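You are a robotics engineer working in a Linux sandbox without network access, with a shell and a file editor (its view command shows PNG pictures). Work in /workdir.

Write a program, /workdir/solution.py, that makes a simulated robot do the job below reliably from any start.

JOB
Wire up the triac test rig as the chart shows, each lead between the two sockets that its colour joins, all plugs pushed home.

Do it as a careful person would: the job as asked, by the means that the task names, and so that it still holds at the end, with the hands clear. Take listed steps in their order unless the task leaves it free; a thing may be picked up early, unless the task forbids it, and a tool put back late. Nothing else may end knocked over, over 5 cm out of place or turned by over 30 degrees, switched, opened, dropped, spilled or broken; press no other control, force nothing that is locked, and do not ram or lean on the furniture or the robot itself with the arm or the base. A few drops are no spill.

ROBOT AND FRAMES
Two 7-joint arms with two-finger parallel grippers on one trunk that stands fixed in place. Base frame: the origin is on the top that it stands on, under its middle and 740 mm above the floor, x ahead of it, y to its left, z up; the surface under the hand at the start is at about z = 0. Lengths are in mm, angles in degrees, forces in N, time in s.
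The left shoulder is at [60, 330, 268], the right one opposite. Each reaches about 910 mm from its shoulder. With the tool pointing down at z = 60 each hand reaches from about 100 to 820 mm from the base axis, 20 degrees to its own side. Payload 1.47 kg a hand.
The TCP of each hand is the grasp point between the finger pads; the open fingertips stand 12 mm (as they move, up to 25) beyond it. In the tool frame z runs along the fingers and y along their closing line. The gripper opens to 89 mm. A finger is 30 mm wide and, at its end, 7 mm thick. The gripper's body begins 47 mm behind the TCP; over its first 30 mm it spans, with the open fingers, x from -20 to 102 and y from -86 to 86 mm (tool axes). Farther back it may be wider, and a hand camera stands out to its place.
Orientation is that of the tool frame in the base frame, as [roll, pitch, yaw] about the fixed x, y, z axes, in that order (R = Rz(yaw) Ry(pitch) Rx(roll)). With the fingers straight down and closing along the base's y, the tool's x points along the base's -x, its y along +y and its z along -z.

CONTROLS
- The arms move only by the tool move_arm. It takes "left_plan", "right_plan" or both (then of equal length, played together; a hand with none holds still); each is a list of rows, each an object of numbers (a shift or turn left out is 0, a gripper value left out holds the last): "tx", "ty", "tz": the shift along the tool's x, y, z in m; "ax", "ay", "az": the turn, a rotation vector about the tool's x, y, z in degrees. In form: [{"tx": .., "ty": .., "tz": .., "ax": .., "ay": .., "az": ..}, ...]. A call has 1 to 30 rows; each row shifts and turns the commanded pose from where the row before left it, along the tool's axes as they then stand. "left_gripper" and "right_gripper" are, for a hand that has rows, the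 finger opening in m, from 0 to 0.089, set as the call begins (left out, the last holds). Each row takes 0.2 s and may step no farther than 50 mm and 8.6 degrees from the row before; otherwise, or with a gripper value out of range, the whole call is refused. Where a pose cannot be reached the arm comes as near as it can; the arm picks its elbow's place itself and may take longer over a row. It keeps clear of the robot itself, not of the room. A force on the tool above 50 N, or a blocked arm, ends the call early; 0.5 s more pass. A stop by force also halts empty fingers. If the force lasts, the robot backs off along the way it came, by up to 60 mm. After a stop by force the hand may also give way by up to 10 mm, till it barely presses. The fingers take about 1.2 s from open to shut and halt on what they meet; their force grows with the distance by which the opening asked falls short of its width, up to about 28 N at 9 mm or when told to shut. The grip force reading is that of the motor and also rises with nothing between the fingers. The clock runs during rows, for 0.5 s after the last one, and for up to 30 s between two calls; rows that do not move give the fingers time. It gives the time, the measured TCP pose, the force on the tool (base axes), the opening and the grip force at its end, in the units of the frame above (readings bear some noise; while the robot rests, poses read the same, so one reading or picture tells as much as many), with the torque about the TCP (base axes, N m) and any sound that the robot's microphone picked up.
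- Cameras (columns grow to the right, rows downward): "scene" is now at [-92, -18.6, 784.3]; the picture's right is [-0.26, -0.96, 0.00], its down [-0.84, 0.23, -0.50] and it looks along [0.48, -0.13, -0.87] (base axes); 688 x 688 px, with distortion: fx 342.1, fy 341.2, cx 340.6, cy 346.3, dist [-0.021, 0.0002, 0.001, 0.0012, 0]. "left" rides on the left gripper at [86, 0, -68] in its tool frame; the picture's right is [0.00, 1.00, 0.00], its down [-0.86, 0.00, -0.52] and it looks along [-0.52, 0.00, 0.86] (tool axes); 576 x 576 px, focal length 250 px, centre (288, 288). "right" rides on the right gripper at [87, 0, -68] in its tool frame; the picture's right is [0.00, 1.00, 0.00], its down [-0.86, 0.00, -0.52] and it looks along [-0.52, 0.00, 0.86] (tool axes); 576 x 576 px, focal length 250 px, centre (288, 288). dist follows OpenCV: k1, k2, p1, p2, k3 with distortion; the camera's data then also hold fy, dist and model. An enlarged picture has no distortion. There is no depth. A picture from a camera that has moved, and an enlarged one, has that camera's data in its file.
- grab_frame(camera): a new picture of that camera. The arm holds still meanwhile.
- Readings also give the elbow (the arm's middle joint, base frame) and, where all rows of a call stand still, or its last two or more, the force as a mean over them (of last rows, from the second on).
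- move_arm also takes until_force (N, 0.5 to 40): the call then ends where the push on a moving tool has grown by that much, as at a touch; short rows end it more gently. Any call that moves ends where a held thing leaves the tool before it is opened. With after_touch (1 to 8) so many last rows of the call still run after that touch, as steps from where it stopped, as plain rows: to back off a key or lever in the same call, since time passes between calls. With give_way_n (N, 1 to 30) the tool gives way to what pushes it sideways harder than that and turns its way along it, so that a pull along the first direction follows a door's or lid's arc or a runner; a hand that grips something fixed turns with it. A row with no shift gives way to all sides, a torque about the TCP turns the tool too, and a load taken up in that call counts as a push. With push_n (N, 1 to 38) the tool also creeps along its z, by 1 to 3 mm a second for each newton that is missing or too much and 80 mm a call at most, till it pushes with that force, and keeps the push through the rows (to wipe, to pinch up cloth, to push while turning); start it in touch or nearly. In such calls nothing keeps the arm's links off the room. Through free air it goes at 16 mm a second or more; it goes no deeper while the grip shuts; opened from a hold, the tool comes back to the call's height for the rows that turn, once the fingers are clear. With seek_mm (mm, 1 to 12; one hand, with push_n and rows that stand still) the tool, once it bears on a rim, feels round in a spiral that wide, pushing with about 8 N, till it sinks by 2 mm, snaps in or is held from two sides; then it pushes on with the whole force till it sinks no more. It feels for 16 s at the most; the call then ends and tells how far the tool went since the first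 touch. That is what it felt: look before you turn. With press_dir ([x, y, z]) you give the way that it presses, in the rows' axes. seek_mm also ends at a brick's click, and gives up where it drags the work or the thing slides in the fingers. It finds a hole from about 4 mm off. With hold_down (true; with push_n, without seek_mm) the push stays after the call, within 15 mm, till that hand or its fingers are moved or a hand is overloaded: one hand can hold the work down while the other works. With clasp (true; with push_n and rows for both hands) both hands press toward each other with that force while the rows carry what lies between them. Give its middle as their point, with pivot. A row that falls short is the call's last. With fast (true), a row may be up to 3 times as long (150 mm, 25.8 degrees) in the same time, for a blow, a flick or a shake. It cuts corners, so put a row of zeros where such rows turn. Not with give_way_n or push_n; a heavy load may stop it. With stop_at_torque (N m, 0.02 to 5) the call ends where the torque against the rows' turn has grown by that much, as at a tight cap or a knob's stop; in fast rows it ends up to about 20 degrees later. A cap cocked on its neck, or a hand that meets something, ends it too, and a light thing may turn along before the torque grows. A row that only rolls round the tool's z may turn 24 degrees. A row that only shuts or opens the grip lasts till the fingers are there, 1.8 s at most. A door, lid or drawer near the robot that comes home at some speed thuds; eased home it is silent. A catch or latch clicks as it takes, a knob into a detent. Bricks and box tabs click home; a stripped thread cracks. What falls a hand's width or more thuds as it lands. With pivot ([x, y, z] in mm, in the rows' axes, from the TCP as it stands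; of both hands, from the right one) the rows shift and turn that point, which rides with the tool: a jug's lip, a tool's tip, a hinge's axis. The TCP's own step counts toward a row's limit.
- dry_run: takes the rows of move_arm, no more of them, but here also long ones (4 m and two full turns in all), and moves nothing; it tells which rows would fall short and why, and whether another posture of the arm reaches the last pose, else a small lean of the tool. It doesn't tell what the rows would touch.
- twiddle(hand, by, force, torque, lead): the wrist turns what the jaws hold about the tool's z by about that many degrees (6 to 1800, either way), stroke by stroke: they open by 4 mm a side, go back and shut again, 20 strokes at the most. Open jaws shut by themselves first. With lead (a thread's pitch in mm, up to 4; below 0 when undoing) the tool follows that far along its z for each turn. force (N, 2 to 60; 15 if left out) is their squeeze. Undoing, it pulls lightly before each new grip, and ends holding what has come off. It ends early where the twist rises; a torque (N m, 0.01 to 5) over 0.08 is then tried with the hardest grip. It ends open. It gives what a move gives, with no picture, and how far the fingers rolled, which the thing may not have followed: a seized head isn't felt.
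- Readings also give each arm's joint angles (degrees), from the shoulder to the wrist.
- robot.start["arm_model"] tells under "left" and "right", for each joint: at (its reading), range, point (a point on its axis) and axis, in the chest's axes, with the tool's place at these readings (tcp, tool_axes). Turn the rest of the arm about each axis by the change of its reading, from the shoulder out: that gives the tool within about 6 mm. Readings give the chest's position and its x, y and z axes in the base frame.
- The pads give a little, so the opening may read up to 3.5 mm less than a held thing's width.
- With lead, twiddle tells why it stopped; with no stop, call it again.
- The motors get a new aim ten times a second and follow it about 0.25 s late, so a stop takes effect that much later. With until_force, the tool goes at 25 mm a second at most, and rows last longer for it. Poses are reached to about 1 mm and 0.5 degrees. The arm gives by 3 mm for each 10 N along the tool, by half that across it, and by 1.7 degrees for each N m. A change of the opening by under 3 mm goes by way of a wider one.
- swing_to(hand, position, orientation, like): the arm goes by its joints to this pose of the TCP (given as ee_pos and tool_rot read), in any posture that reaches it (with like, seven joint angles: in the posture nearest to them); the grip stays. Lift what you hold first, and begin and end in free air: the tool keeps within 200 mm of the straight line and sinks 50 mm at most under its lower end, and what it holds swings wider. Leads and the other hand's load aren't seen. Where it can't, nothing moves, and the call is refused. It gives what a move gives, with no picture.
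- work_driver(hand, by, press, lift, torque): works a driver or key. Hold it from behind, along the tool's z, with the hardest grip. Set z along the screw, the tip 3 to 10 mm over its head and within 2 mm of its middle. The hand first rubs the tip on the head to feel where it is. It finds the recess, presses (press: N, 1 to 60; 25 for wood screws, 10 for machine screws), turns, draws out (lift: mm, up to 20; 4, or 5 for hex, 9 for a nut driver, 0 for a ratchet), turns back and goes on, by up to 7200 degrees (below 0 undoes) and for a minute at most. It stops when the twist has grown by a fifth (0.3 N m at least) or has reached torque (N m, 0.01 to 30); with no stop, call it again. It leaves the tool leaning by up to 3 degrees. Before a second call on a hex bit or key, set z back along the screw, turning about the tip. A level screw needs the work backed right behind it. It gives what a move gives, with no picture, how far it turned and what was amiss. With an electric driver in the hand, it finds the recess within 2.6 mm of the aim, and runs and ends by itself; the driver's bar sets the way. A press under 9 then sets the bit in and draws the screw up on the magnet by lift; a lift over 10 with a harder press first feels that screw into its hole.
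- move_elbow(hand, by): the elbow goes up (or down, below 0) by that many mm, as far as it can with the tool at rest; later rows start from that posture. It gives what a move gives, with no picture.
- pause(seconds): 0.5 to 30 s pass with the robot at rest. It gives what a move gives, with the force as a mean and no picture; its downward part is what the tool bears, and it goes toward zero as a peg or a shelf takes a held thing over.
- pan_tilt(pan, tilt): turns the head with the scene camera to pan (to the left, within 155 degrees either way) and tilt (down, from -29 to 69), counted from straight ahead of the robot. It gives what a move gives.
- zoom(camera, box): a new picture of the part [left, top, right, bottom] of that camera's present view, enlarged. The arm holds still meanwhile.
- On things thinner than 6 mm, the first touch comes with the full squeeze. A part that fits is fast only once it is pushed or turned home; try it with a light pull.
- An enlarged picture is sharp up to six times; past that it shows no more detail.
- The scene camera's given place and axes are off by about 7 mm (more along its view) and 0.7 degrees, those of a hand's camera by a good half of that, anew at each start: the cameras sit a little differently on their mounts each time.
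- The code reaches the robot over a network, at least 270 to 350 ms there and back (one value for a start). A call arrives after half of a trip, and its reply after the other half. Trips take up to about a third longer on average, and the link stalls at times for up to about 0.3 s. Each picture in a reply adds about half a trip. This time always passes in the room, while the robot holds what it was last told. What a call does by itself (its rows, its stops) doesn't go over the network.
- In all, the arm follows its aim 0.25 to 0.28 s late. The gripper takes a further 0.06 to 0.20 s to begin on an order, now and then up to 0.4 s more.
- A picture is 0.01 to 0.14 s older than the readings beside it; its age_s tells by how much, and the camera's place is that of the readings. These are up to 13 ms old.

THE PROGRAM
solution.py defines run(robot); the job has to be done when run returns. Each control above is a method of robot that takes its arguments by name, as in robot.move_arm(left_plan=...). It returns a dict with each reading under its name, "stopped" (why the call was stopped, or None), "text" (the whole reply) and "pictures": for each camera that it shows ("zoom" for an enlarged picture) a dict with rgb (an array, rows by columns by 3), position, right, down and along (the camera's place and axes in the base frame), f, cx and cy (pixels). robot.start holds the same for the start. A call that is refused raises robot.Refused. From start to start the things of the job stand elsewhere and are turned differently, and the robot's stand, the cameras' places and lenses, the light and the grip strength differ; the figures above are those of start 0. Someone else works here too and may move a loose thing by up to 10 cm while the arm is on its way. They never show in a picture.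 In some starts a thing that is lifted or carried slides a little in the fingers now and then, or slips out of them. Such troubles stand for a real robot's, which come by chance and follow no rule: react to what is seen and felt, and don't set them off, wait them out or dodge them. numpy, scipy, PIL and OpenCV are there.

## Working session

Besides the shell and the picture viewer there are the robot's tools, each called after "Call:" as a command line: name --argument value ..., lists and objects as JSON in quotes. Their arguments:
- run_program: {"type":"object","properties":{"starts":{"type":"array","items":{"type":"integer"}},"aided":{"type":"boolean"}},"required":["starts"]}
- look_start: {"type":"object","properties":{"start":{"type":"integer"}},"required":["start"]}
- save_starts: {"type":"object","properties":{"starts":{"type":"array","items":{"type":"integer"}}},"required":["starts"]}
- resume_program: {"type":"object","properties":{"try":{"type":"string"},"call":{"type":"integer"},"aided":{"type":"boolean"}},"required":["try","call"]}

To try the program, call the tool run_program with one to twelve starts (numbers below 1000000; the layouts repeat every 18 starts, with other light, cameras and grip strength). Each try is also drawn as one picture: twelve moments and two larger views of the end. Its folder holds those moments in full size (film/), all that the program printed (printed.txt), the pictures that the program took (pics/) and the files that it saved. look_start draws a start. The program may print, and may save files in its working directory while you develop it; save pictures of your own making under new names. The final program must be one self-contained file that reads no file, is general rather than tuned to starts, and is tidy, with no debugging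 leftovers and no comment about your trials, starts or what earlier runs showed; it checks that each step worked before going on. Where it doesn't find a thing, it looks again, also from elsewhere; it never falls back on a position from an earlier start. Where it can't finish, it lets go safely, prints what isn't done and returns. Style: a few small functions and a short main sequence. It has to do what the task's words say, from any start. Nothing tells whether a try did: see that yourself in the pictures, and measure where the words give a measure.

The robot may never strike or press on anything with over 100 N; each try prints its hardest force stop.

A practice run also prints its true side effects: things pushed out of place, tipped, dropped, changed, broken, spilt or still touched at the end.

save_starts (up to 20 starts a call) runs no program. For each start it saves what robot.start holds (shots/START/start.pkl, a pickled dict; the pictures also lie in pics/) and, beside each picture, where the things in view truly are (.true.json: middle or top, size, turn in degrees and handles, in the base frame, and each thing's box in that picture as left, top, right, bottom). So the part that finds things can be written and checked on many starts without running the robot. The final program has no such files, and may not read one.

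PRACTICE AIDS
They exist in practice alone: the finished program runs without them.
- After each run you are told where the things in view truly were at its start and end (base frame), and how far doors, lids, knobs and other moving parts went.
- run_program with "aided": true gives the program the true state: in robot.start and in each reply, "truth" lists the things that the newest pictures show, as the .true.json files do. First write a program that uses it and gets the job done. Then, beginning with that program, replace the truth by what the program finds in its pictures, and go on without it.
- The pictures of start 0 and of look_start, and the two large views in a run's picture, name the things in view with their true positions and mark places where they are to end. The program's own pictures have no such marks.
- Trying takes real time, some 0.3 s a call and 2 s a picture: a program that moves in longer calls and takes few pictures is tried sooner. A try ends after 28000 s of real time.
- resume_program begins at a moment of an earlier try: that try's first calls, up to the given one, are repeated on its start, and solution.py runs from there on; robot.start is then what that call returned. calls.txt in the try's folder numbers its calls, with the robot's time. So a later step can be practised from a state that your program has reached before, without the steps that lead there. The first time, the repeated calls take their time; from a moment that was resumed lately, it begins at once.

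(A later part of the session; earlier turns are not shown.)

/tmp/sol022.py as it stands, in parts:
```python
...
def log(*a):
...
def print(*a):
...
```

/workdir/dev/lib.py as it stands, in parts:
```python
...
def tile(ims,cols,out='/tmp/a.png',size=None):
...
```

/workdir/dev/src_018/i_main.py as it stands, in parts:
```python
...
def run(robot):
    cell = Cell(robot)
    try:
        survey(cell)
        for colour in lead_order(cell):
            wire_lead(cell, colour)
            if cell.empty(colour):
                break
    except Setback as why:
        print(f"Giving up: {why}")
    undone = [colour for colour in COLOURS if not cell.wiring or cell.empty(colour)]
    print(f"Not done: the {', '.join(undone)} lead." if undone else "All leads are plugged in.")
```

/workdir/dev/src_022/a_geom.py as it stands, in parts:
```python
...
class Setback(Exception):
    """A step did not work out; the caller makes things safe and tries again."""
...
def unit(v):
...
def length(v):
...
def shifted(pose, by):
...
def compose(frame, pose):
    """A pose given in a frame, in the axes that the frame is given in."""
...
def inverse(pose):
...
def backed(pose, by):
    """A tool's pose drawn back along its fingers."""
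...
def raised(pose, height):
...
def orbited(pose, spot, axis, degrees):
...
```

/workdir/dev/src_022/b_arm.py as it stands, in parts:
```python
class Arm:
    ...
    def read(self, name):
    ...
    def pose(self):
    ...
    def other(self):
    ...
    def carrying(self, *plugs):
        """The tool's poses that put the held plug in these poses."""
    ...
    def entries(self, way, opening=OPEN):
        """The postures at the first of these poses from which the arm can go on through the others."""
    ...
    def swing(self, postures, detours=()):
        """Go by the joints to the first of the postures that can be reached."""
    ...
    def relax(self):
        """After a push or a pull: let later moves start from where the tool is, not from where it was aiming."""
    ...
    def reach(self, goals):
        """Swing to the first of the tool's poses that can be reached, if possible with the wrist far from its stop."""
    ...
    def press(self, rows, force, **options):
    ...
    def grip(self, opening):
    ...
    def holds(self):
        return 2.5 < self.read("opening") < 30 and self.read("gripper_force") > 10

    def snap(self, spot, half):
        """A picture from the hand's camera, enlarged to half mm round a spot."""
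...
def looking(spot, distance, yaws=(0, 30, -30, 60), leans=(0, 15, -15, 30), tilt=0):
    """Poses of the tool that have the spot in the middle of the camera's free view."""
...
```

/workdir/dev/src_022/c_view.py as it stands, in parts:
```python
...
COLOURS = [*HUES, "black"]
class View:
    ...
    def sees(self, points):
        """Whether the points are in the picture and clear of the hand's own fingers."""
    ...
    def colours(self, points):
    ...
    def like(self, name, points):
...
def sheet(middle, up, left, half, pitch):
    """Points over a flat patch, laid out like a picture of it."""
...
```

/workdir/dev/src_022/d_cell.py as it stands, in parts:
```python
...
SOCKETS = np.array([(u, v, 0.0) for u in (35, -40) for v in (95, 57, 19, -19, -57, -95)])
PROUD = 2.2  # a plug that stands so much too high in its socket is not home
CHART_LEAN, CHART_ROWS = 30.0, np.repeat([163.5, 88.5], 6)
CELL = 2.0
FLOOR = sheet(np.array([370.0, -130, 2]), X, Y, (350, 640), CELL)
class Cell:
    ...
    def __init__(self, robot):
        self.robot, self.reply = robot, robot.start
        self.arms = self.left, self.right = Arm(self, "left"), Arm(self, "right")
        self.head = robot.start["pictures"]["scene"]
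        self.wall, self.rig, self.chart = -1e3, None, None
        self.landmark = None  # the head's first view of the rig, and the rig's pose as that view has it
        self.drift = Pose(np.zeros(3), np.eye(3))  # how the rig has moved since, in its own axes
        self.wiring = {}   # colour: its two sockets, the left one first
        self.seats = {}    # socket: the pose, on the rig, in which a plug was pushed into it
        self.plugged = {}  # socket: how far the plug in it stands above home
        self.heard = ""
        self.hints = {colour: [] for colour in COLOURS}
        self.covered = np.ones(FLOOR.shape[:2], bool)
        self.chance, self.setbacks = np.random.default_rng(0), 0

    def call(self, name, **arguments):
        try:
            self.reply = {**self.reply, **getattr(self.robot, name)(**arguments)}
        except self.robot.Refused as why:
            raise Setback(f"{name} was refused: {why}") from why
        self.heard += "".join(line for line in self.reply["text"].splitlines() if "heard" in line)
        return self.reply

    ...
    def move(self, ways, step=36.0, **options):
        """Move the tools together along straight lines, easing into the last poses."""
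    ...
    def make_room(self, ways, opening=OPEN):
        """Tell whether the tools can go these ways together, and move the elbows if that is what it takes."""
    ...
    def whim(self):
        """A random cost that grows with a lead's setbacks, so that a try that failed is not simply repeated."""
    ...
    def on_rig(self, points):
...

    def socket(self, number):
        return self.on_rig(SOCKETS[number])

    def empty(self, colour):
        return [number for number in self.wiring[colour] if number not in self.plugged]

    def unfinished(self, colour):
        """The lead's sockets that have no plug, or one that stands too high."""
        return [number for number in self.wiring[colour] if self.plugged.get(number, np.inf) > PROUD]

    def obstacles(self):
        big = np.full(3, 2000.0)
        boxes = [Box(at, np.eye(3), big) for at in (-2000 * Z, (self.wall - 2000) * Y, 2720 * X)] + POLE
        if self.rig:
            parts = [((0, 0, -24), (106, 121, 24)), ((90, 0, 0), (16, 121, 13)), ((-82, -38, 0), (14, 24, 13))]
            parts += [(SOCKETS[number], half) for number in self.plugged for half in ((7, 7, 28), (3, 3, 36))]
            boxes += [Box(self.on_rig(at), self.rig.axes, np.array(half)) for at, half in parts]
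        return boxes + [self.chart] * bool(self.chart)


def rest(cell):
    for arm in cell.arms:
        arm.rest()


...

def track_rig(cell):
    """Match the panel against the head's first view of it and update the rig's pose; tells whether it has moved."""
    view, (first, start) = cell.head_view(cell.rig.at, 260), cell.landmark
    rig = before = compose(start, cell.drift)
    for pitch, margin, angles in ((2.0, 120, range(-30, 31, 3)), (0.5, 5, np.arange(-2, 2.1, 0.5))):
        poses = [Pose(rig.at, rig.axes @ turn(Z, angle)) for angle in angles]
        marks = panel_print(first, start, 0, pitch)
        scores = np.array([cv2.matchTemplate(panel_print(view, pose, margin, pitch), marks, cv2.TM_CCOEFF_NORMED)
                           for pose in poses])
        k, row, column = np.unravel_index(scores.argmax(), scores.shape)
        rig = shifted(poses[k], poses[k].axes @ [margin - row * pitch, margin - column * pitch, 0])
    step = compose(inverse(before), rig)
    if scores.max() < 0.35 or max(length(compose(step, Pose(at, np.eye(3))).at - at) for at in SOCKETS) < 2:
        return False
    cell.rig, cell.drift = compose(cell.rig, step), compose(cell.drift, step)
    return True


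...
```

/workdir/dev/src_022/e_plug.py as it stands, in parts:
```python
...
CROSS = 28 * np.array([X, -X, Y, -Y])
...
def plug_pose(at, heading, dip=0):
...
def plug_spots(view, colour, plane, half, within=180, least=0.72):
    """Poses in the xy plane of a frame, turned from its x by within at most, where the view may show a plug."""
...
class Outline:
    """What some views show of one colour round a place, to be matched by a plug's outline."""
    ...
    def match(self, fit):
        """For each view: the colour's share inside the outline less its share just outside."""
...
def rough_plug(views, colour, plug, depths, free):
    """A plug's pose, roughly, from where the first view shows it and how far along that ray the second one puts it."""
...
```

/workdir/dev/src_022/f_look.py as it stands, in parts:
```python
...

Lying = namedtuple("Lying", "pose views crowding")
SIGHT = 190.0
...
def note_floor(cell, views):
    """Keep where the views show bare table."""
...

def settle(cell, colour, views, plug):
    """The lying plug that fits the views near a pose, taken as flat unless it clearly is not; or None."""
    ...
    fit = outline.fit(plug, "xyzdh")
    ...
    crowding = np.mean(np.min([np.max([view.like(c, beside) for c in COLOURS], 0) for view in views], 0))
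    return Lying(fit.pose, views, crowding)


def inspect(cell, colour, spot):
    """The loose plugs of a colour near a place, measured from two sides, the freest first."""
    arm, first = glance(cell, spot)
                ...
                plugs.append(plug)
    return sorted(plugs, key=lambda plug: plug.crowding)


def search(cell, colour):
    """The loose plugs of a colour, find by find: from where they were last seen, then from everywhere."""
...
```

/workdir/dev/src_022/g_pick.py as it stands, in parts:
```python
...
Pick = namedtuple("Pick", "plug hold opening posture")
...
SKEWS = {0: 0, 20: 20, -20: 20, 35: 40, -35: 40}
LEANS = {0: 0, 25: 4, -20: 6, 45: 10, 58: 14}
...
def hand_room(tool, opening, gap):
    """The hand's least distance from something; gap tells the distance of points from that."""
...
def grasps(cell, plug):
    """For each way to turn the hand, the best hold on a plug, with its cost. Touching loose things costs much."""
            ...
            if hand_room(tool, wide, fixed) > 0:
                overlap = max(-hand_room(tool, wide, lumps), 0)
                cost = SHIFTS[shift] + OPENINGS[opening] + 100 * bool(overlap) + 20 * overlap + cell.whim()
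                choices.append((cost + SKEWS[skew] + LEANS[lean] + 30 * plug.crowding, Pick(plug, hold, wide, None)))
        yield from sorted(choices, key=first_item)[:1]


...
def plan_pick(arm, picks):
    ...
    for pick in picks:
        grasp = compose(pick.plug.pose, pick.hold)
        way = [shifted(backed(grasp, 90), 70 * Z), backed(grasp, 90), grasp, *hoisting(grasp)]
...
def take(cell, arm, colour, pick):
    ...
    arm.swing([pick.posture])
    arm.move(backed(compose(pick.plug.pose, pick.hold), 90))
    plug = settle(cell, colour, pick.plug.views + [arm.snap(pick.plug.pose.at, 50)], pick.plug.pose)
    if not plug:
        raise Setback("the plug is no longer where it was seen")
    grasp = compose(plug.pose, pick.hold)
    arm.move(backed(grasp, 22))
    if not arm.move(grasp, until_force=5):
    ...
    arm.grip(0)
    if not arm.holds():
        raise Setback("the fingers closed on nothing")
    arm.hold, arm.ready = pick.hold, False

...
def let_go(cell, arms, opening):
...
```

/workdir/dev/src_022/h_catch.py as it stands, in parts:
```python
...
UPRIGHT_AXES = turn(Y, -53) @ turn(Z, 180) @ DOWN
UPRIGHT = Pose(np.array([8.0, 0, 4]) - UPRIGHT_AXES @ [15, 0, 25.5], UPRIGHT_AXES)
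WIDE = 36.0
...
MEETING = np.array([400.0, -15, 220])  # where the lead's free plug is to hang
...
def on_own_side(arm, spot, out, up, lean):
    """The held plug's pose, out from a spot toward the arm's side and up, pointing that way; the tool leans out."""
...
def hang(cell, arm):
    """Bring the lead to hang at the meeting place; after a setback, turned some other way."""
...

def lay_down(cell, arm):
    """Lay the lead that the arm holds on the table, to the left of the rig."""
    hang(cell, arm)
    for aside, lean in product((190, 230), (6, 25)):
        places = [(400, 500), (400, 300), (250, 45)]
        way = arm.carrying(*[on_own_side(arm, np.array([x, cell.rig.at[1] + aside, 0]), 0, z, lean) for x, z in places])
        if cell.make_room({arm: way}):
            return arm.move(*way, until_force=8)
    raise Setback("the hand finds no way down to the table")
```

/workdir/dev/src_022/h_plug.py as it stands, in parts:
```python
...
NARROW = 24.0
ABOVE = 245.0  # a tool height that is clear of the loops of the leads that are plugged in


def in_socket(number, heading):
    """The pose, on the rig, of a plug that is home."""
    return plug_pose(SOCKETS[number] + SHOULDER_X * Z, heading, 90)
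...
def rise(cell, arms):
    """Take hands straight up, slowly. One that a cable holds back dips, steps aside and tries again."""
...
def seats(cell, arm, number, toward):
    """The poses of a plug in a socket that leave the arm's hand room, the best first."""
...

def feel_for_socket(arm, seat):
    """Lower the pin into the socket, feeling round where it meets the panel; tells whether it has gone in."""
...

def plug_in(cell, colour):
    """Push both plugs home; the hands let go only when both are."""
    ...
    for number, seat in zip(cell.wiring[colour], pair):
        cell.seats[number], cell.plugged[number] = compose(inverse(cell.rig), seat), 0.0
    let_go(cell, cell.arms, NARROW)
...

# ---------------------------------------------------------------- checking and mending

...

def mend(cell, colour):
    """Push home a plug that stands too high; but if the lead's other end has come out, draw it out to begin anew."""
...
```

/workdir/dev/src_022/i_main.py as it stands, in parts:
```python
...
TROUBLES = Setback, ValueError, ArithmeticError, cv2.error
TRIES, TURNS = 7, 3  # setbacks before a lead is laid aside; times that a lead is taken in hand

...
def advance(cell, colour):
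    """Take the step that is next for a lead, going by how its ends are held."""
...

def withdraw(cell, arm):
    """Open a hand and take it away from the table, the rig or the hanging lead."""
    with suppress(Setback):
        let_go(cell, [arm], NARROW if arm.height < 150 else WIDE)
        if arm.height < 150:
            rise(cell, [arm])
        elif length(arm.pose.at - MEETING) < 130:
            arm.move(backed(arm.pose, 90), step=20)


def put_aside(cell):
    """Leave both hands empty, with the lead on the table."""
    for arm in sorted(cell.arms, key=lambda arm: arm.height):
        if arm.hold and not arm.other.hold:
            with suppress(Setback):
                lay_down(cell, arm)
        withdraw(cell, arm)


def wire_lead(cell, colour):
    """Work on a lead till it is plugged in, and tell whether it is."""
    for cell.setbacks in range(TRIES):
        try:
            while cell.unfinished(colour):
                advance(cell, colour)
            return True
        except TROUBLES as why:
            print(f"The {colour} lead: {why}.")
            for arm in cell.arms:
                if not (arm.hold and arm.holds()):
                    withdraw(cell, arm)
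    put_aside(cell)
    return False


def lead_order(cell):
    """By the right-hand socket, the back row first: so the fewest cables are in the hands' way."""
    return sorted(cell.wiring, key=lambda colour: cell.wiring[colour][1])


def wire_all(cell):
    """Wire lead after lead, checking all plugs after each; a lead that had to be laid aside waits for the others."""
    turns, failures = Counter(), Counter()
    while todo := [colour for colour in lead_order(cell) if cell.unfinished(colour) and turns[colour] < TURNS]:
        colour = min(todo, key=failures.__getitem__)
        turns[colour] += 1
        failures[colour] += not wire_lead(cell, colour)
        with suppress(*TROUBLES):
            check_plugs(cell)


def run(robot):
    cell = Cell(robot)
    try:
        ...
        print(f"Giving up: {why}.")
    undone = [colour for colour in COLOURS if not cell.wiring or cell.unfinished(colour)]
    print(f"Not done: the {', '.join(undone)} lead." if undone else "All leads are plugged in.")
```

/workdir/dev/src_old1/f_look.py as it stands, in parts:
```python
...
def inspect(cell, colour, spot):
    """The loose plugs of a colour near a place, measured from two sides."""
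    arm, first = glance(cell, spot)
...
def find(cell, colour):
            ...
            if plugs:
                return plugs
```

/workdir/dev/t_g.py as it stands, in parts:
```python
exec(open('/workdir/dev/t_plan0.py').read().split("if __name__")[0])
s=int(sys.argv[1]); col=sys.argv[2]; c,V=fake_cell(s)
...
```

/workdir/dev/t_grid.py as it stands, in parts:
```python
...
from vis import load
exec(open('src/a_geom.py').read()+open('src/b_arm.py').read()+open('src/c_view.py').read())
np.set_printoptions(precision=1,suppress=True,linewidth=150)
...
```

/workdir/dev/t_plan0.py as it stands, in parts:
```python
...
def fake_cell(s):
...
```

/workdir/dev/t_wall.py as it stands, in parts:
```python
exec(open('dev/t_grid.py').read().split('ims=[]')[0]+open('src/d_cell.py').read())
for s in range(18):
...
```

```bash
cd /workdir; cat dev/pushes.py; cat dev/t_floor.py; grep -h -B3 -A12 "PUSH False" runs/022_start*/log.txt | cut -c1-240 | head -60
```

```text
import sys,re,glob
for f in sorted(glob.glob(f'/workdir/runs/{sys.argv[1]}*/log.txt')):
    L=open(f).read().split('\n'); plug=plan=grip=touch=''
    for l in L:
        if '  plug ' in l: plug=l
        if 'PLAN' in l: plan=l
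        if 'gripped' in l: grip=l.split()[3]
        if 'first touch' in l: touch=re.search(r'touch: (\[.*?\])',l).group(1)
        if 'PUSH' in l:
            m=re.search(r'plug (\w+) \[(.*?)\] crowd (\S+).*?(tilt.*)?$',plug); n=m.group(2).split()
            print(f.split('/')[-2][9:],l.split()[0][1:],m.group(1)[:3],'z',n[2],'dip',n[4],m.group(4),'cr',m.group(3),'S'+re.search(r'socket (\d+)',plan).group(1),'h'+re.search(r'goal .*?h(\d+)',plan).group(1),'tz',re.search(r'toolz \[(\S+),',plan).group(1),'g',grip,re.search(r'PUSH (.*?\])',l).group(1),'touch',touch)
from lib import *
ims=[]
for s in range(18):
    D,V,rig,_=calibrated(s)
    pts=sheet(np.array([330.,-190,2]),X,Y,(260,450),1.3)
    out=np.zeros(pts.shape[:2]+(3,)); best=np.full(pts.shape[:2],1e9)
    for k,v in V.items():
        if k.startswith('head_all'): continue
        d=np.linalg.norm(pts-v.at,axis=-1); cost=d**2/v.f/ (v.at[2]/d) * (30 if k.startswith('head') else 1)
        ok=v.sees(pts)&(cost<best); out[ok]=(v.colours(pts)/v.white*215)[ok]; best[ok]=cost[ok]
    out=np.clip(out,0,255).astype(np.uint8).copy(); cv2.putText(out,str(s),(5,25),0,.9,(255,0,0),2); ims.append(out)
tile(ims[:9],3,'/tmp/a.png'); tile(ims[9:],3,'/tmp/b.png')
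[207 456]     press 22 from [ 0.6 -0.8 12.1] by [-0.2 -0.7 -0.4] F [0.3 0.1 1.6]
[212 464]     press 22 from [-0.4 -1.3 11.8] by [ 0.2  0.2 -0.2] F [-0.5  0.4  1. ]
[214 467]     press 22 from [-0.3 -1.2 11.5] by [-0.1 -0.2 -0.1] F [-0.3  0.1  1.1]
[214 467]   PUSH False [-0.4 -1.4 11.4] F [-0.3  0.1  1.1] open 12.0
[214 467]   DRAWOUT
[220 474]     @draw_out move_ {'give_way_n': 2, 'until_force': 30}  ['heard: pop']
[225 492] PRINT The yellow lead: a plug does not go home. 
[225 492]  HANDOVER right
[228 501]  CATCH right
[240 519]   hanging [416.  -2. 221.] h306 [0.83, 0.85, 0.9] ['0234', '0237', '0240'] err [-1.5 -1.3  0.9] tilt 23/23 yaw 36/38
[240 519]   plan 0.1s None [416.  -2. 221.] h306 awk 10
[243 525]   hanging [416.  -2. 220.] h305 [0.82, 0.91, 0.88, 0.88] ['0234', '0237', '0240', '0243'] err [-1.4 -1.4  1. ] tilt 23/23 yaw 34/38
[248 532]   caught pushed 5.6 12.0
[248 532]  PLUGIN
[248 532]   seats 0.8s bow 50 ['[ 414. -132.   62.] h104', '[ 422. -245.   62.] h264']
[254 550]   INHAND over left err [1.1 0.2 0.8] tilt 0/1 yaw 14/14 open 11.9 27.3 F [-0.2 -0.2 -0.4]
--
[395 922]     press 22 from [1.5 0.6 1. ] by [ 0.  -0.5 -0.6] F [-1.   0.4  1.3]
[400 930]     press 22 from [ 1.2  0.7 -0.1] by [ 0.3 -0.6 -0.5] F [-0.4  1.1  0.8]
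[402 933]     press 22 from [ 1.4  0.4 -0.4] by [ 0.2 -0.5 -0.3] F [-0.7  0.   1. ]
[402 933]   PUSH False [ 1.4  0.3 -0.6] F [-0.7  0.   1. ] open 12.3
[402 933]   DRAWOUT
[408 940]     @draw_out move_ {'give_way_n': 2, 'until_force': 30}  ['heard: pop']
[413 958] PRINT The green lead: a plug does not go home. 
[413 958]  HANDOVER right
[416 967]  CATCH right
[428 985]   hanging [413.   7. 226.] h243 [0.78, 0.87, 0.73] ['0422', '0425', '0428'] err [ 0.1  0.6 -0.8] tilt 35/35 yaw 72/70
[428 985]   plan 0.1s None [413.   7. 226.] h243 awk 6
[431 991]   hanging [413.   7. 226.] h241 [0.79, 0.83, 0.71, 0.94] ['0422', '0425', '0428', '0431'] err [ 0.3  0.4 -0.7] tilt 34/35 yaw 70/70
[436 1000]   caught pushed 0.0 11.8
[436 1000]  PLUGIN
[436 1000]   seats 1.6s bow 0 ['[322. -42.  62.] h76', '[ 317. -117.   62.] h276']
[442 1017]   INHAND over left err [ 0.2  0.4 -4.2] tilt 0/0 yaw 76/76 open 12.0 26.1 F [0.7 0.3 0.1]
```

```bash
cd /workdir; cat > /tmp/p.py <<'E'
import re,glob,numpy as np
num=lambda s:np.array([float(x) for x in re.findall(r'-?\d+\.?\d*',s)])
R=[]
for f in sorted(glob.glob('/workdir/runs/022_*/log.txt')):
    cur=None
    for l in open(f):
        if 'INHAND over' in l:
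            m=re.search(r'err \[(.*?)\]',l); cur=dict(s=f.split('/')[-2][9:],n=l.split()[0],err=num(m.group(1)) if m else None,p=[],seek='')
        elif cur and 'seek_mm' in l: cur['seek']=re.search(r'hand\): (.*?) \[',l).group(1)+(' SNAP' if 'snap' in l else '')
        elif cur and ' press ' in l:
            m=re.search(r'press (\d+) from \[(.*?)\] by \[(.*?)\]',l)
            if m: cur['p'].append((int(m.group(1)),num(m.group(2)),num(m.group(3))))
        elif cur and 'PUSH' in l:
            cur['end']=num(re.search(r'\[(.*?)\]',l.split('PUSH')[1]).group(1)); cur['ok']='True' in l
            if cur['p']: R.append(cur)
            cur=None
R.sort(key=lambda c:c['p'][0][1][2]-c['end'][2])
for c in R: print(c['s'],c['n'],'drop %.1f'%(c['p'][0][1][2]-c['end'][2]),'lat %.1f'%np.hypot(*c['end'][:2]),'true_end %.1f'%(c['end'][2]+c['err'][0] if c['err'] is not None else 99),[p[0] for p in c['p']],c['seek'][-12:],'' if c['ok'] else 'FAIL',end=' | ')
E
python /tmp/p.py
```

```text
Traceback (most recent call last):
  File "/tmp/p.py", line 9, in <module>
    elif cur and 'seek_mm' in l: cur['seek']=re.search(r'hand\): (.*?) \[',l).group(1)+(' SNAP' if 'snap' in l else '')
                                             ^^^^^^^^^^^^^^^^^^^^^^^^^^^^^^^^^^^^^^
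AttributeError: 'NoneType' object has no attribute 'group'
```

```bash
cd /workdir; sed -i "s/cur\['seek'\]=re.search(r'hand\\\\): (.\*?) \\\\\[',l).group(1)+/cur['seek']='k'+/" /tmp/p.py; sed -n 9p /tmp/p.py; python /tmp/p.py
```

```text
        elif cur and 'seek_mm' in l: cur['seek']='k'+(' SNAP' if 'snap' in l else '')
0 [201 drop 0.5 lat 1.5 true_end 15.6 [22, 22, 22, 22]  FAIL | 6 [105 drop 9.5 lat 0.5 true_end -0.1 [22]   | 8 [207 drop 10.0 lat 1.6 true_end 0.6 [22]   | 9 [155 drop 10.0 lat 1.2 true_end -0.5 [22]   | 16 [155 drop 10.1 lat 0.3 true_end -0.3 [22]   | 17 [313 drop 10.1 lat 0.8 true_end 0.3 [22]   | 6 [660 drop 10.1 lat 0.2 true_end 99.0 [22]   | 9 [453 drop 10.5 lat 0.5 true_end 0.6 [22]   | 10 [105 drop 10.6 lat 1.0 true_end 0.1 [22]   | 6 [216 drop 10.6 lat 0.7 true_end -0.8 [9, 22] k  | 17 [668 drop 10.8 lat 0.9 true_end 0.4 [22]   | 1 [306 drop 10.8 lat 1.4 true_end 0.1 [22]   | 10 [421 drop 10.8 lat 0.6 true_end 0.2 [22]   | 12 [537 drop 11.0 lat 0.6 true_end 0.5 [22]   | 13 [308 drop 11.0 lat 0.9 true_end 0.2 [22]   | 8 [109 drop 11.0 lat 0.7 true_end -0.2 [22]   | 12 [296 drop 11.1 lat 0.9 true_end 0.0 [22]   | 12 [414 drop 11.1 lat 0.4 true_end 0.2 [22]   | 1 [209 drop 11.1 lat 1.1 true_end 0.0 [22]   | 12 [112 drop 11.1 lat 0.8 true_end 0.0 [22]   | 13 [486 drop 11.2 lat 1.2 true_end 99.0 [22]   | 17 [229 drop 11.2 lat 0.7 true_end -0.2 [22]   | 9 [552 drop 11.2 lat 0.7 true_end 0.0 [22]   | 8 [450 drop 11.3 lat 0.8 true_end 0.1 [22]   | 12 [106 drop 11.4 lat 0.8 true_end 0.0 [22]   | 13 [389 drop 11.5 lat 1.3 true_end 0.2 [22]   | 17 [131 drop 11.6 lat 0.7 true_end 0.4 [22]   | 13 [575 drop 11.7 lat 0.9 true_end -0.4 [22]   | 0 [195 drop 11.8 lat 1.0 true_end -0.4 [22]   | 16 [695 drop 11.8 lat 0.9 true_end 0.0 [22]   | 8 [539 drop 11.8 lat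 1.6 true_end 0.0 [22]   | 0 [345 drop 11.8 lat 0.4 true_end 0.2 [22]   | 13 [122 drop 11.8 lat 0.9 true_end -0.1 [22]   | 16 [606 drop 12.3 lat 1.5 true_end 99.0 [22]   | 1 [567 drop 12.5 lat 1.9 true_end 2.4 [9, 22, 22, 22] k  | 13 [302 drop 12.5 lat 2.2 true_end 0.5 [22]   | 9 [355 drop 12.6 lat 0.1 true_end 0.2 [22]   | 13 [567 drop 12.7 lat 1.2 true_end 0.2 [9, 22] k SNAP  | 9 [676 drop 12.8 lat 0.7 true_end 99.0 [9, 22] k  | 9 [244 drop 12.8 lat 1.3 true_end -0.4 [22]   | 0 [434 drop 13.0 lat 1.4 true_end -0.1 [22]   | 10 [306 drop 13.0 lat 0.6 true_end 0.1 [22]   | 17 [221 drop 13.0 lat 1.9 true_end 0.1 [9, 22] k  | 1 [478 drop 13.3 lat 1.3 true_end 99.0 [22]   | 6 [111 drop 13.7 lat 0.5 true_end -0.6 [9, 22] k SNAP  | 8 [387 drop 13.7 lat 1.4 true_end 0.8 [9, 22, 22, 22, 22] k FAIL | 9 [445 drop 13.9 lat 0.3 true_end -0.2 [9, 22] k  | 11 [164 drop 14.1 lat 1.1 true_end 0.5 [9, 22] k  | 17 [562 drop 14.1 lat 1.4 true_end 99.0 [22]   | 11 [376 drop 14.2 lat 1.1 true_end -0.2 [9, 22] k SNAP  | 12 [543 drop 14.2 lat 0.7 true_end -0.3 [9, 22] k  | 8 [115 drop 14.3 lat 0.9 true_end -0.9 [9, 22] k  | 16 [473 drop 14.3 lat 0.6 true_end -0.2 [9, 22] k  | 6 [454 drop 14.4 lat 0.4 true_end -0.2 [9, 22] k  | 0 [254 drop 14.5 lat 0.8 true_end -0.2 [9, 22] k  | 1 [298 drop 14.5 lat 1.5 true_end 0.3 [9, 22] k SNAP  | 1 [395 drop 14.5 lat 1.6 true_end 0.2 [9, 22] k  | 13 [478 drop 14.5 lat 0.9 true_end 99.0 [9, 22] k  | 16 [481 drop 14.5 lat 0.9 true_end 0.2 [9, 22] k  | 10 [111 drop 14.6 lat 0.6 true_end 0.4 [9, 22] k  | 10 [625 drop 14.6 lat 1.8 true_end 99.0 [9, 22] k  | 12 [205 drop 14.6 lat 0.8 true_end -0.2 [9, 22] k  | 12 [653 drop 14.6 lat 0.9 true_end 99.0 [9, 22] k  | 16 [612 drop 14.6 lat 2.0 true_end 99.0 [9, 22] k  | 1 [113 drop 14.7 lat 2.1 true_end -0.6 [22]   | 13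 [128 drop 14.7 lat 1.9 true_end 0.2 [22]   | 17 [137 drop 14.7 lat 0.8 true_end 0.3 [9, 22] k  | 11 [693 drop 14.7 lat 1.6 true_end -0.5 [9, 22] k SNAP  | 13 [218 drop 14.8 lat 1.8 true_end 0.1 [22]   | 10 [617 drop 14.8 lat 1.0 true_end 99.0 [9, 22] k  | 17 [674 drop 14.8 lat 2.1 true_end 0.3 [9, 22] k  | 6 [299 drop 14.8 lat 0.3 true_end -0.2 [9, 22] k  | 8 [296 drop 14.8 lat 1.8 true_end 0.0 [9, 22] k  | 10 [525 drop 14.9 lat 1.3 true_end -0.1 [9, 22] k  | 17 [400 drop 14.9 lat 1.8 true_end 0.1 [9, 22] k  | 0 [112 drop 14.9 lat 1.9 true_end 0.5 [9, 22] k SNAP  | 12 [661 drop 14.9 lat 1.2 true_end 99.0 [9, 22] k SNAP  | 13 [654 drop 14.9 lat 2.5 true_end 0.4 [9, 22] k  | 17 [408 drop 14.9 lat 1.0 true_end 0.5 [9, 22] k  | 8 [531 drop 14.9 lat 1.0 true_end -0.4 [9, 22] k SNAP  | 9 [250 drop 14.9 lat 2.3 true_end 0.1 [9, 22] k  | 10 [204 drop 15.0 lat 2.3 true_end 0.2 [9, 22] k  | 6 [553 drop 15.0 lat 1.0 true_end 0.3 [9, 22] k  | 13 [210 drop 15.1 lat 3.1 true_end 0.5 [9, 22] k  | 16 [246 drop 15.1 lat 1.3 true_end 0.3 [9, 22] k  | 6 [307 drop 15.1 lat 1.3 true_end 0.2 [9, 22] k  | 1 [582 drop 15.1 lat 2.4 true_end -0.2 [9, 22] k  | 10 [196 drop 15.1 lat 0.7 true_end -0.8 [9, 22] k  | 8 [199 drop 15.1 lat 1.3 true_end -0.6 [9, 22] k  | 9 [361 drop 15.3 lat 1.5 true_end 0.7 [9, 22] k  | 0 [104 drop 15.3 lat 2.0 true_end 0.2 [9, 22] k  | 13 [662 drop 15.3 lat 1.6 true_end -0.2 [9, 22] k  | 17 [319 drop 15.3 lat 2.1 true_end 0.1 [22]   | 9 [161 drop 15.3 lat 2.8 true_end -0.2 [9, 22] k  | 9 [558 drop 15.3 lat 2.2 true_end 0.2 [9, 22] k  | 10 [312 drop 15.4 lat 1.6 true_end -0.2 [9, 22] k  | 8 [639 drop 15.4 lat 1.5 true_end 99.0 [9, 22] k SNAP  | 0 [262 drop 15.5 lat 4.4 true_end 0.9 [9, 22] k  | 1 [387 drop 15.5 lat 2.0 true_end 0.3 [9, 22] k  | 16 [701 drop 15.5 lat 2.5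 true_end -0.4 [9, 22] k  | 0 [351 drop 15.6 lat 2.1 true_end 0.1 [9, 22] k  | 1 [215 drop 15.6 lat 2.6 true_end -0.2 [9, 22] k  | 10 [413 drop 15.6 lat 3.7 true_end 0.1 [9, 22] k  | 11 [156 drop 15.6 lat 1.6 true_end -0.3 [9, 22] k  | 16 [364 drop 15.6 lat 1.6 true_end -0.5 [9, 22] k  | 9 [684 drop 15.6 lat 2.7 true_end 99.0 [9, 22] k  | 10 [533 drop 15.7 lat 2.7 true_end 0.1 [9, 22] k  | 16 [254 drop 15.7 lat 2.5 true_end -0.4 [9, 22] k  | 6 [208 drop 15.7 lat 3.9 true_end 0.5 [9, 22] k  | 1 [484 drop 15.7 lat 3.2 true_end 99.0 [9, 22] k  | 12 [213 drop 15.7 lat 2.5 true_end 0.0 [9, 22] k  | 8 [442 drop 15.7 lat 3.9 true_end 0.3 [9, 22] k  | 6 [462 drop 15.8 lat 4.1 true_end 0.1 [9, 22] k  | 8 [288 drop 15.8 lat 2.3 true_end 0.1 [9, 22] k  | 0 [440 drop 15.8 lat 4.3 true_end 0.1 [9, 22] k  | 11 [701 drop 15.8 lat 3.5 true_end -0.2 [9, 22] k  | 13 [395 drop 15.8 lat 0.8 true_end 0.2 [9, 22] k  | 6 [545 drop 15.8 lat 2.1 true_end 0.4 [9, 22] k  | 6 [666 drop 15.8 lat 3.8 true_end 99.0 [9, 22] k  | 1 [105 drop 15.9 lat 2.9 true_end 0.5 [9, 22] k  | 11 [384 drop 15.9 lat 6.0 true_end 0.5 [9, 22] k  | 12 [406 drop 15.9 lat 5.1 true_end -0.3 [9, 22] k  | 16 [161 drop 15.9 lat 2.5 true_end 0.2 [9, 22] k  | 16 [372 drop 15.9 lat 1.2 true_end 0.0 [9, 22] k  | 8 [379 drop 15.9 lat 4.1 true_end 0.2 [9, 22] k  | 8 [631 drop 15.9 lat 1.3 true_end 99.0 [9, 22] k  | 12 [302 drop 16.1 lat 2.7 true_end -0.1 [9, 22] k  | 17 [554 drop 17.1 lat 4.0 true_end 99.0 [9, 22] k  | 
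```

```bash
cd /workdir; cat > /tmp/ed.py <<'E'
import re
def sub(f,a,b):
    s=open(f).read(); assert s.count(a)==1,(f,a,s.count(a)); open(f,'w').write(s.replace(a,b))
def between(f,a,b,new):
    s=open(f).read(); i=s.index(a); j=s.index(b,i) if b else len(s); open(f,'w').write(s[:i]+new+s[j:])
E
cat > /tmp/e1.py <<'E'
exec(open('/tmp/ed.py').read())
f='src/b_arm.py'
sub(f,'return 2.5 < self.read("opening") < 30','return 1.5 < self.read("opening") < 30')
f='src/d_cell.py'
sub(f,'PROUD = 2.2  # a plug that stands so much too high in its socket is not home\n','')
between(f,'        self.seats = {}','        self.hints','''        self.plugged = {}  # socket: the pose, on the rig, of the plug in it
        self.latched = 0   # how many plugs were heard to snap in and not to pop out again
''')
sub(f,'''        self.heard += "".join(line for line in self.reply["text"].splitlines() if "heard" in line)
''','''        heard = "".join(line for line in self.reply["text"].splitlines() if "heard" in line)
        self.latched += heard.count("snap") - heard.count("pop")
''')
between(f,'    def socket(self','    def empty','')
between(f,'    def unfinished','    def obstacles','')
f='src/h_catch.py'
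sub(f,'np.array([8.0, 0, 4])','np.array([6.0, 0, 4])')
between(f,'def lay_down',None,'''def lay_down(cell, arm):
    """Lay the lead that the arm holds on the barest strip of table to the left of the rig."""
    hang(cell, arm)
    lanes = [np.array([330, cell.rig.at[1] + aside, 0]) for aside in (190, 220, 250, 280)]
    lanes.sort(key=lambda lane: cell.covered[(np.abs(FLOOR - lane) < [150, 35, 9]).all(-1)].sum())
    for lane, lean in product(lanes, (6, 25)):
        way = arm.carrying(*[on_own_side(arm, lane + x * X, 0, z, lean) for x, z in ((70, 500), (70, 300), (-80, 45))])
        if cell.make_room({arm: way}):
            return arm.move(*way, until_force=8)
    raise Setback("the hand finds no way down to the table")
''')
f='src/h_plug.py'
sub(f,'''are plugged in

''','''are plugged in
PIN = 15.7     # how far above home a plug stands while its pin touches the panel
LANDINGS = 7 * Y, -13 * Y, 13 * Z, 13 * Y, -13 * Z  # where, in the plug's axes, the pin first touches down

''')
between(f,'def feel_for_socket','def plug_in','''def over(arm, seat, height, aside=np.zeros(3)):
    """The tool's pose that has the held plug at a height above its seat, and to one side."""
    return compose(shifted(seat, height * Z + seat.axes @ aside), arm.hold)


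def standing(arm, seat):
    return arm.plug.at[2] - seat.at[2]


def touch_down(arm, seat, aside):
    """Learn how far the pin stands out by touching the panel with it; from far aside, sweep cables off the socket."""
    arm.move(over(arm, seat, PIN + 9, aside))
    arm.move(over(arm, seat, PIN - 7, aside), step=4, until_force=3)
    arm.hold = shifted(arm.hold, np.clip(PIN - standing(arm, seat), -6, 6) * X)
    if length(aside) > 10:
        arm.move(*[over(arm, seat, PIN + 1.2, part * aside) for part in (1, -0.85)], step=3, until_force=4)
    arm.move(shifted(arm.pose, 3 * Z), over(arm, seat, PIN + 3))


def pull_up(arm):
    arm.move(shifted(arm.pose, 26 * Z), step=4, give_way_n=2, until_force=30)
    arm.relax()


def push_home(cell, arm, seat):
    """Push a plug into its socket, and tell whether it has snapped in and sits down on the panel."""
    for aside in LANDINGS:
        touch_down(arm, seat, aside)
        latched = cell.latched
        arm.move(over(arm, seat, -2), step=4, until_force=3)
        if standing(arm, seat) > PIN - 1.7:
            arm.press(2, 9, seek_mm=8)
        arm.press(8, 22, give_way_n=2)
        if not arm.holds():
            return False
        if cell.latched > latched and standing(arm, seat) < 1.3:
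            return True
        pull_up(arm)
    return False


def draw_out(cell, arms):
    for arm in arms:
        pull_up(arm)
    rise(cell, arms)


''')
sub(f,'cell.seats[number], cell.plugged[number] = compose(inverse(cell.rig), seat), 0.0','cell.plugged[number] = compose(inverse(cell.rig), seat)')
between(f,'# ---------------------------------------------------------------- checking and mending',None,'''def withdraw(cell, arm):
    """Open a hand and take it away from the table, the rig or the hanging lead."""
    with suppress(Setback):
        let_go(cell, [arm], max(NARROW if arm.height < 150 else WIDE, arm.read("opening") + 10 * arm.holds()))
        if arm.height < 150:
            rise(cell, [arm])
        elif length(arm.pose.at - MEETING) < 130:
            arm.move(backed(arm.pose, 90), step=20)


# ---------------------------------------------------------------- checking and mending

HIGH_HOLD = shifted(UPRIGHT, -4 * X)


def grip_standing(cell, arm, number):
    """Come down on a socket that is taken to have a plug in it, close the fingers and tell whether it has."""
    plug = compose(cell.rig, cell.plugged[number])
    arm.other.rest()
    arm.grip(NARROW)
    for angle in sorted((0, 15, -15, 90, -90), key=lambda angle: abs(angle) / 8 + cell.whim()):
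        grasp = orbited(compose(plug, HIGH_HOLD), plug.at, Z, angle)
        postures = list(arm.entries([raised(grasp, ABOVE + 20), grasp], NARROW))
        if postures:
            break
    arm.swing(postures)
    arm.move(grasp, step=4, until_force=5)
    if length(arm.pose.at - grasp.at) > 8:
        raise Setback("the fingers met something on their way to the plug")
    arm.grip(0)
    return arm.read("opening") > 9


def press_again(cell, arm, number):
    """Press on the plug in a socket; false if the fingers find that there is none."""
    there = True
    with suppress(Setback):
        there = grip_standing(cell, arm, number)
        if there:
            arm.press(8, 22, give_way_n=2)
    withdraw(cell, arm)
    return there


def unplug(cell, colour):
    """Take a lead that has come out at one end by its other end, to begin anew."""
    arm, number = next(pair for pair in zip(cell.arms, cell.wiring[colour]) if pair[1] in cell.plugged)
    there = grip_standing(cell, arm, number)
    del cell.plugged[number]
    if not there:
        raise Setback("the fingers closed on nothing")
    arm.hold, arm.ready = HIGH_HOLD, False
    draw_out(cell, [arm])


def views_of_rig(cell):
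    """Slanting views of the rig from its front left and its front right."""
    rest(cell)
    track_rig(cell)
    views, spot = [], cell.rig.at + 15 * Z
    for arm, yaws in zip(cell.arms, ((-30, -15, 0), (30, 15, 0))):
        with suppress(Setback):
            arm.reach(looking(spot, 310, yaws, (-35, -25, -15)))
            views.append(arm.snap(spot, 120))
            arm.rest()
    return views


def presence(views, colour, spot):
    """How well the best of the views shows a plug of that colour standing on a spot."""
    patches = [sheet(spot + 10 * Z, Z, unit(np.cross(spot - view.at, Z)), (8, 3), 1.0) for view in views]
    return max(view.like(colour, patch).mean() for view, patch in zip(views, patches))


def check_plugs(cell):
    """A plug that is not seen, when one was heard to come out, is out; on one of these signs alone it is felt for."""
    views = views_of_rig(cell)
    plugs = [(presence(views, colour, cell.on_rig(SOCKETS[number])), arm, number) for colour in COLOURS
             for arm, number in zip(cell.arms, cell.wiring[colour]) if number in cell.plugged]
    for seen, arm, number in sorted(plugs, key=first_item):
        signs = seen < 0.3, cell.latched < len(cell.plugged)
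        if all(signs) or (any(signs) and not press_again(cell, arm, number)):
            del cell.plugged[number]
    if cell.latched < len(cell.plugged):
        print("A plug was heard to come out, but none is found loose.")
    cell.latched = len(cell.plugged)
''')
f='src/i_main.py'
sub(f,'TRIES, TURNS = 7, 3','TRIES, TURNS = 7, 4')
sub(f,'        mend(cell, colour)','        unplug(cell, colour)')
between(f,'def withdraw','def put_aside','')
between(f,'def wire_lead','def lead_order','''def wire_lead(cell, colour):
    """Work on a lead till it is plugged in; after too many setbacks, put it aside."""
    for cell.setbacks in range(TRIES):
        try:
            while cell.empty(colour):
                advance(cell, colour)
            return
        except TROUBLES as why:
            print(f"The {colour} lead: {why}.")
            for arm in cell.arms:
                if not (arm.hold and arm.holds()):
                    withdraw(cell, arm)
    put_aside(cell)


''')
between(f,'def wire_all','def run','''def wire_all(cell):
    """Wire lead after lead; one that has failed twice waits for the others. Check at the end, and on any doubt."""
    turns = Counter()
    while todo := [colour for colour in lead_order(cell) if cell.empty(colour) and turns[colour] < TURNS]:
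        colour = min(todo, key=lambda colour: turns[colour] // 2)
        turns[colour] += 1
        wire_lead(cell, colour)
        if len(cell.plugged) == len(SOCKETS) or len(cell.plugged) > cell.latched:
            with suppress(*TROUBLES):
                check_plugs(cell)


''')
sub(f,'not cell.wiring or cell.unfinished(colour)','not cell.wiring or cell.empty(colour)')
f='src/g_pick.py'
sub(f,'''    plug = settle(cell, colour, pick.plug.views + [arm.snap(pick.plug.pose.at, 50)], pick.plug.pose)
    if not plug:
        raise Setback("the plug is no longer where it was seen")
    grasp = compose(plug.pose, pick.hold)
''','''    outline = Outline([arm.snap(pick.plug.at, 50)], colour, pick.plug)
    fit = outline.fit(outline.fit(pick.plug, "xyh", 1.0).pose, "xyh")
    if outline.match(fit)[0] < 0.66:
        raise Setback("the plug is no longer where it was seen")
    grasp = compose(fit.pose, pick.hold)
''')
sub(f,'compose(pick.plug.pose, pick.hold), 90))','compose(pick.plug, pick.hold), 90))')
sub(f,'grasp = compose(pick.plug.pose, pick.hold)','grasp = compose(pick.plug, pick.hold)')
sub(f,'Pick(plug, hold, wide, None)','Pick(plug.pose, hold, wide, None)')
sub(f,'''    if not arm.holds():
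        raise Setback("the fingers closed on nothing")
''','''    if not arm.holds() or arm.read("opening") > 19:
        raise Setback("the fingers closed on nothing, or on more than the plug")
''')
sub(f,'overlap = max(-hand_room(tool, wide, lumps), 0)','overlap = max(-hand_room(tool, wide, lumps), -hand_room(tool, 10, lumps), 0)')
sub(f,'''    track_rig(cell)
''','''    rest(cell)
    track_rig(cell)
''')
E
python /tmp/e1.py; grep -n "cell.socket\|\.socket(" src/*.py; cat dev/t_plan0.py | head -30
```

```text
exec(open('/workdir/dev/lib.py').read())
class Fake:
    class Refused(Exception): pass
def fake_cell(s):
    D,V,rig,fx=calibrated(s)
    r=Fake(); r.start=load(f'/workdir/shots/{s}/start.pkl')
    c=Cell(r); c.rig=rig
    c.wall=find_wall(View(r.start['pictures']['right'],fx[1]))+4
    up=turn(Y,30)@Z
    dots=two_rows(round_marks(V['head'],sheet(np.array([590,-100.,125]),up,Y,(260,420),1.5),24),up,Y,45)
    read_chart(c,V['head'],dots)
    for k in('left0','right0','cal0','leftz0','rightz0'): note_floor(c,[V[k]])
    return c,V
if __name__=='__main__':
  ims=[]
  for s in eval(sys.argv[1]):
    c,V=fake_cell(s); print(s,'wall',c.wall,'rig',c.rig.at,'chart',c.chart.at, list(c.wiring.values())==[[1,4],[2,5],[7,9],[6,8],[3,11],[0,10]])
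    print('   rest',{n:[p.at[:2].astype(int).tolist()+[round(heading_of(p.axes[:,0]))] for p in islice(resting_places(c,[m],c.socket(n)),2)] for n,m in((1,4),(2,5),(3,11))})
    ims.append(~c.covered*255)
    for side,spot,cols in(('right',np.array([280,-380,0.]),("red","yellow","purple")),('left',np.array([280,120,0.]),("black","blue","green"))):
        vs=[V[side+'z0'],V[side+'z1']]; note_floor(c,vs)
        for col in cols:
            plugs=[]
            for at,h in plug_spots(vs[0],col,spot,260):
                p=vs[1].sees(at+CROSS).all() and settle(c,col,vs,rough_plug(vs,col,at,h))
                if p: plugs.append(p)
            if not plugs: print('  ',col,'none'); continue
            t=time.time()
            try:
                p=make_plan(c,sorted(plugs,key=lambda p:p.crowding))
```

```bash
cd /workdir; cat > /tmp/e2.py <<'E'
exec(open('/tmp/ed.py').read())
f='src/f_look.py'
sub(f,'"pose views crowding"','"pose crowding burial"')
sub(f,'def settle(','''def burial(view, colour, plug):
    """How soon behind a plug its cable runs under another lead: from 0, not at all, to 1, at once."""
    points = sheet(plug.at, X, Y, (200, 200), 1.0)
    pieces, _ = ndimage.label(view.like(colour, points) > 0.25, np.ones((3, 3)))
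    piece = pieces == pieces[200, 200]
    others = np.max([view.like(other, points) for other in COLOURS if other != colour], 0) > 0.5
    return (ndimage.binary_dilation(piece, iterations=4) & others).any() * max(1 - piece.sum() / 2000, 0)


def settle(''')
sub(f,'Lying(fit.pose, views, crowding)','Lying(fit.pose, crowding, min(burial(view, colour, fit.pose) for view in views))')
sub(f,'measured from two sides, the freest first.','measured from two sides.')
sub(f,'    return sorted(plugs, key=lambda plug: plug.crowding)','    return plugs')
f='src/g_pick.py'
sub(f,'''                choices.append((cost + SKEWS[skew] + LEANS[lean] + 30 * plug.crowding, Pick(plug.pose, hold, wide, None)))''',
'''                cost += SKEWS[skew] + LEANS[lean] + 30 * plug.crowding + 70 * plug.burial
                choices.append((cost, Pick(plug.pose, hold, wide, None)))''')
E
python /tmp/e2.py; cat > dev/t_bur.py <<'E'
exec(open('/workdir/dev/t_plan0.py').read().split("if __name__")[0])
ims=[]
for s in eval(sys.argv[1]):
    c,V=fake_cell(s); out=[]
    for side,spot,cols in(('right',np.array([280,-380,6.]),("red","yellow","purple")),('left',np.array([280,120,6.]),("black","blue","green"))):
        vs=[V[side+'z0'],V[side+'z1']]; note_floor(c,vs)
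        pts=sheet(spot,X,Y,(200,200),1.0); im=np.clip(vs[0].colours(pts)/vs[0].white*215,0,255).astype(np.uint8).copy(); any_=False
        for col in cols:
            ps=[settle(c,col,vs,rough_plug(vs,col,h,range(0,-95,-3),'xyzh')) for h in plug_spots(vs[0],col,plug_pose(spot,0),260) if vs[1].sees(h.at+CROSS).all()]
            ps=list(filter(None,ps)); cs=[min([k for k,_ in grasps(c,p)],default=999) for p in ps]
            out.append('%s %s'%(col[:3],['%.2f/%.0f'%(p.burial,k) for p,k in zip(ps,cs)]))
            for p,k in zip(ps,cs):
                r,q=(200+spot[:2]-p.pose.at[:2]).astype(int)
                if p.burial>.05: any_=True
                cv2.putText(im,'%.0f'%(10*p.burial)+'*'*int(k==min(cs)),(int(q)-5,int(r)+4),0,.5,(255,255,255),2)
        cv2.putText(im,str(s),(5,25),0,.9,(255,0,0),2)
        if any_: ims.append(im)
    print(s,*out)
tile(ims,5); print(len(ims))
E
cd dev; time python t_bur.py "range(18)"
```

```text
0 red ['0.00/0', '0.00/1'] yel ['0.64/45', '0.33/24'] pur ['0.43/44', '0.45/31'] bla [] blu ['0.37/26', '0.30/21'] gre ['0.49/38', '0.00/0']
1 red ['0.59/48', '0.47/39'] yel ['0.35/25', '0.60/45'] pur ['0.00/0', '0.00/0'] bla ['0.00/0', '0.00/0'] blu ['0.00/0', '0.00/0'] gre []
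2 red [] yel ['0.00/0', '0.00/3'] pur ['0.00/999', '0.00/0'] bla ['0.57/40', '0.46/32'] blu ['0.00/1', '0.00/0'] gre ['0.00/0', '0.00/0']
3 red ['0.67/48'] yel ['0.52/36', '0.00/2'] pur ['0.00/0', '0.00/18'] bla ['0.00/0', '0.00/0'] blu ['0.00/0', '0.00/0'] gre ['0.00/0', '0.00/0']
4 red ['0.45/32'] yel ['0.04/8', '0.04/6'] pur ['0.47/33', '0.46/32'] bla ['0.00/0', '0.00/0'] blu ['0.36/25'] gre ['0.00/7', '0.00/4']
5 red ['0.55/38'] yel ['0.00/0', '0.00/0'] pur ['0.00/288', '0.00/0'] bla ['0.00/0', '0.00/0'] blu ['0.00/0', '0.00/0'] gre ['0.57/40']
6 red ['0.45/32', '0.64/45'] yel ['0.00/0', '0.00/1'] pur ['0.00/0', '0.00/0'] bla ['0.00/0', '0.00/0'] blu ['0.50/37', '0.48/34'] gre ['0.56/40', '0.43/30']
7 red ['0.00/0', '0.00/0'] yel ['0.00/0', '0.00/1'] pur ['0.00/38', '0.00/0'] bla ['0.00/0', '0.00/0'] blu ['0.00/0', '0.00/0'] gre ['0.00/0', '0.00/0']
8 red [] yel ['0.62/45', '0.67/53'] pur ['0.00/0', '0.00/0'] bla ['0.00/0', '0.00/0'] blu ['0.00/0', '0.00/0'] gre ['0.00/0', '0.00/0']
9 red ['0.00/0', '0.00/0'] yel ['0.32/25', '0.85/65'] pur [] bla ['0.00/0', '0.00/0'] blu [] gre ['0.00/169', '0.00/0']
10 red ['0.64/45', '0.61/42'] yel ['0.00/0', '0.00/0'] pur ['0.57/74', '0.58/43'] bla ['0.00/0', '0.00/0'] blu [] gre ['0.02/1', '0.00/0']
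11 red [] yel ['0.37/26', '0.65/45'] pur ['0.62/44', '0.56/39'] bla ['0.46/32', '0.57/40'] blu ['0.00/0', '0.00/5'] gre ['0.00/0', '0.00/0']
12 red ['0.00/24', '0.00/62'] yel ['0.00/3', '0.00/0'] pur ['0.39/27', '0.63/44'] bla ['0.00/0', '0.00/0'] blu ['0.00/0', '0.00/0'] gre ['0.29/24', '0.65/51']
13 red ['0.00/0'] yel ['0.00/0', '0.00/2'] pur ['0.61/49', '0.64/45'] bla ['0.00/0', '0.00/0'] blu ['0.00/0', '0.00/0'] gre ['0.00/0', '0.00/0']
14 red ['0.60/42', '0.60/42'] yel ['0.00/0', '0.00/0'] pur ['0.00/999', '0.00/0'] bla ['0.13/9', '0.13/9'] blu ['0.00/0', '0.28/19'] gre ['0.00/0', '0.00/1']
15 red ['0.61/43'] yel ['0.00/0', '0.00/0'] pur [] bla ['0.00/0', '0.72/56'] blu ['0.00/0', '0.00/0'] gre []
16 red ['0.00/1', '0.00/0'] yel ['0.70/49', '0.69/50'] pur ['0.00/0', '0.00/0'] bla ['0.58/40', '0.54/38'] blu ['0.00/0', '0.00/1'] gre ['0.60/66', '0.61/43']
17 red ['0.00/6', '0.00/6'] yel ['0.00/2', '0.00/0'] pur ['0.00/58', '0.00/0'] bla ['0.00/0', '0.00/0'] blu [] gre ['0.00/12', '0.00/0']
25
real	5m47.971s
user	6m18.683s
sys	0m3.963s
```

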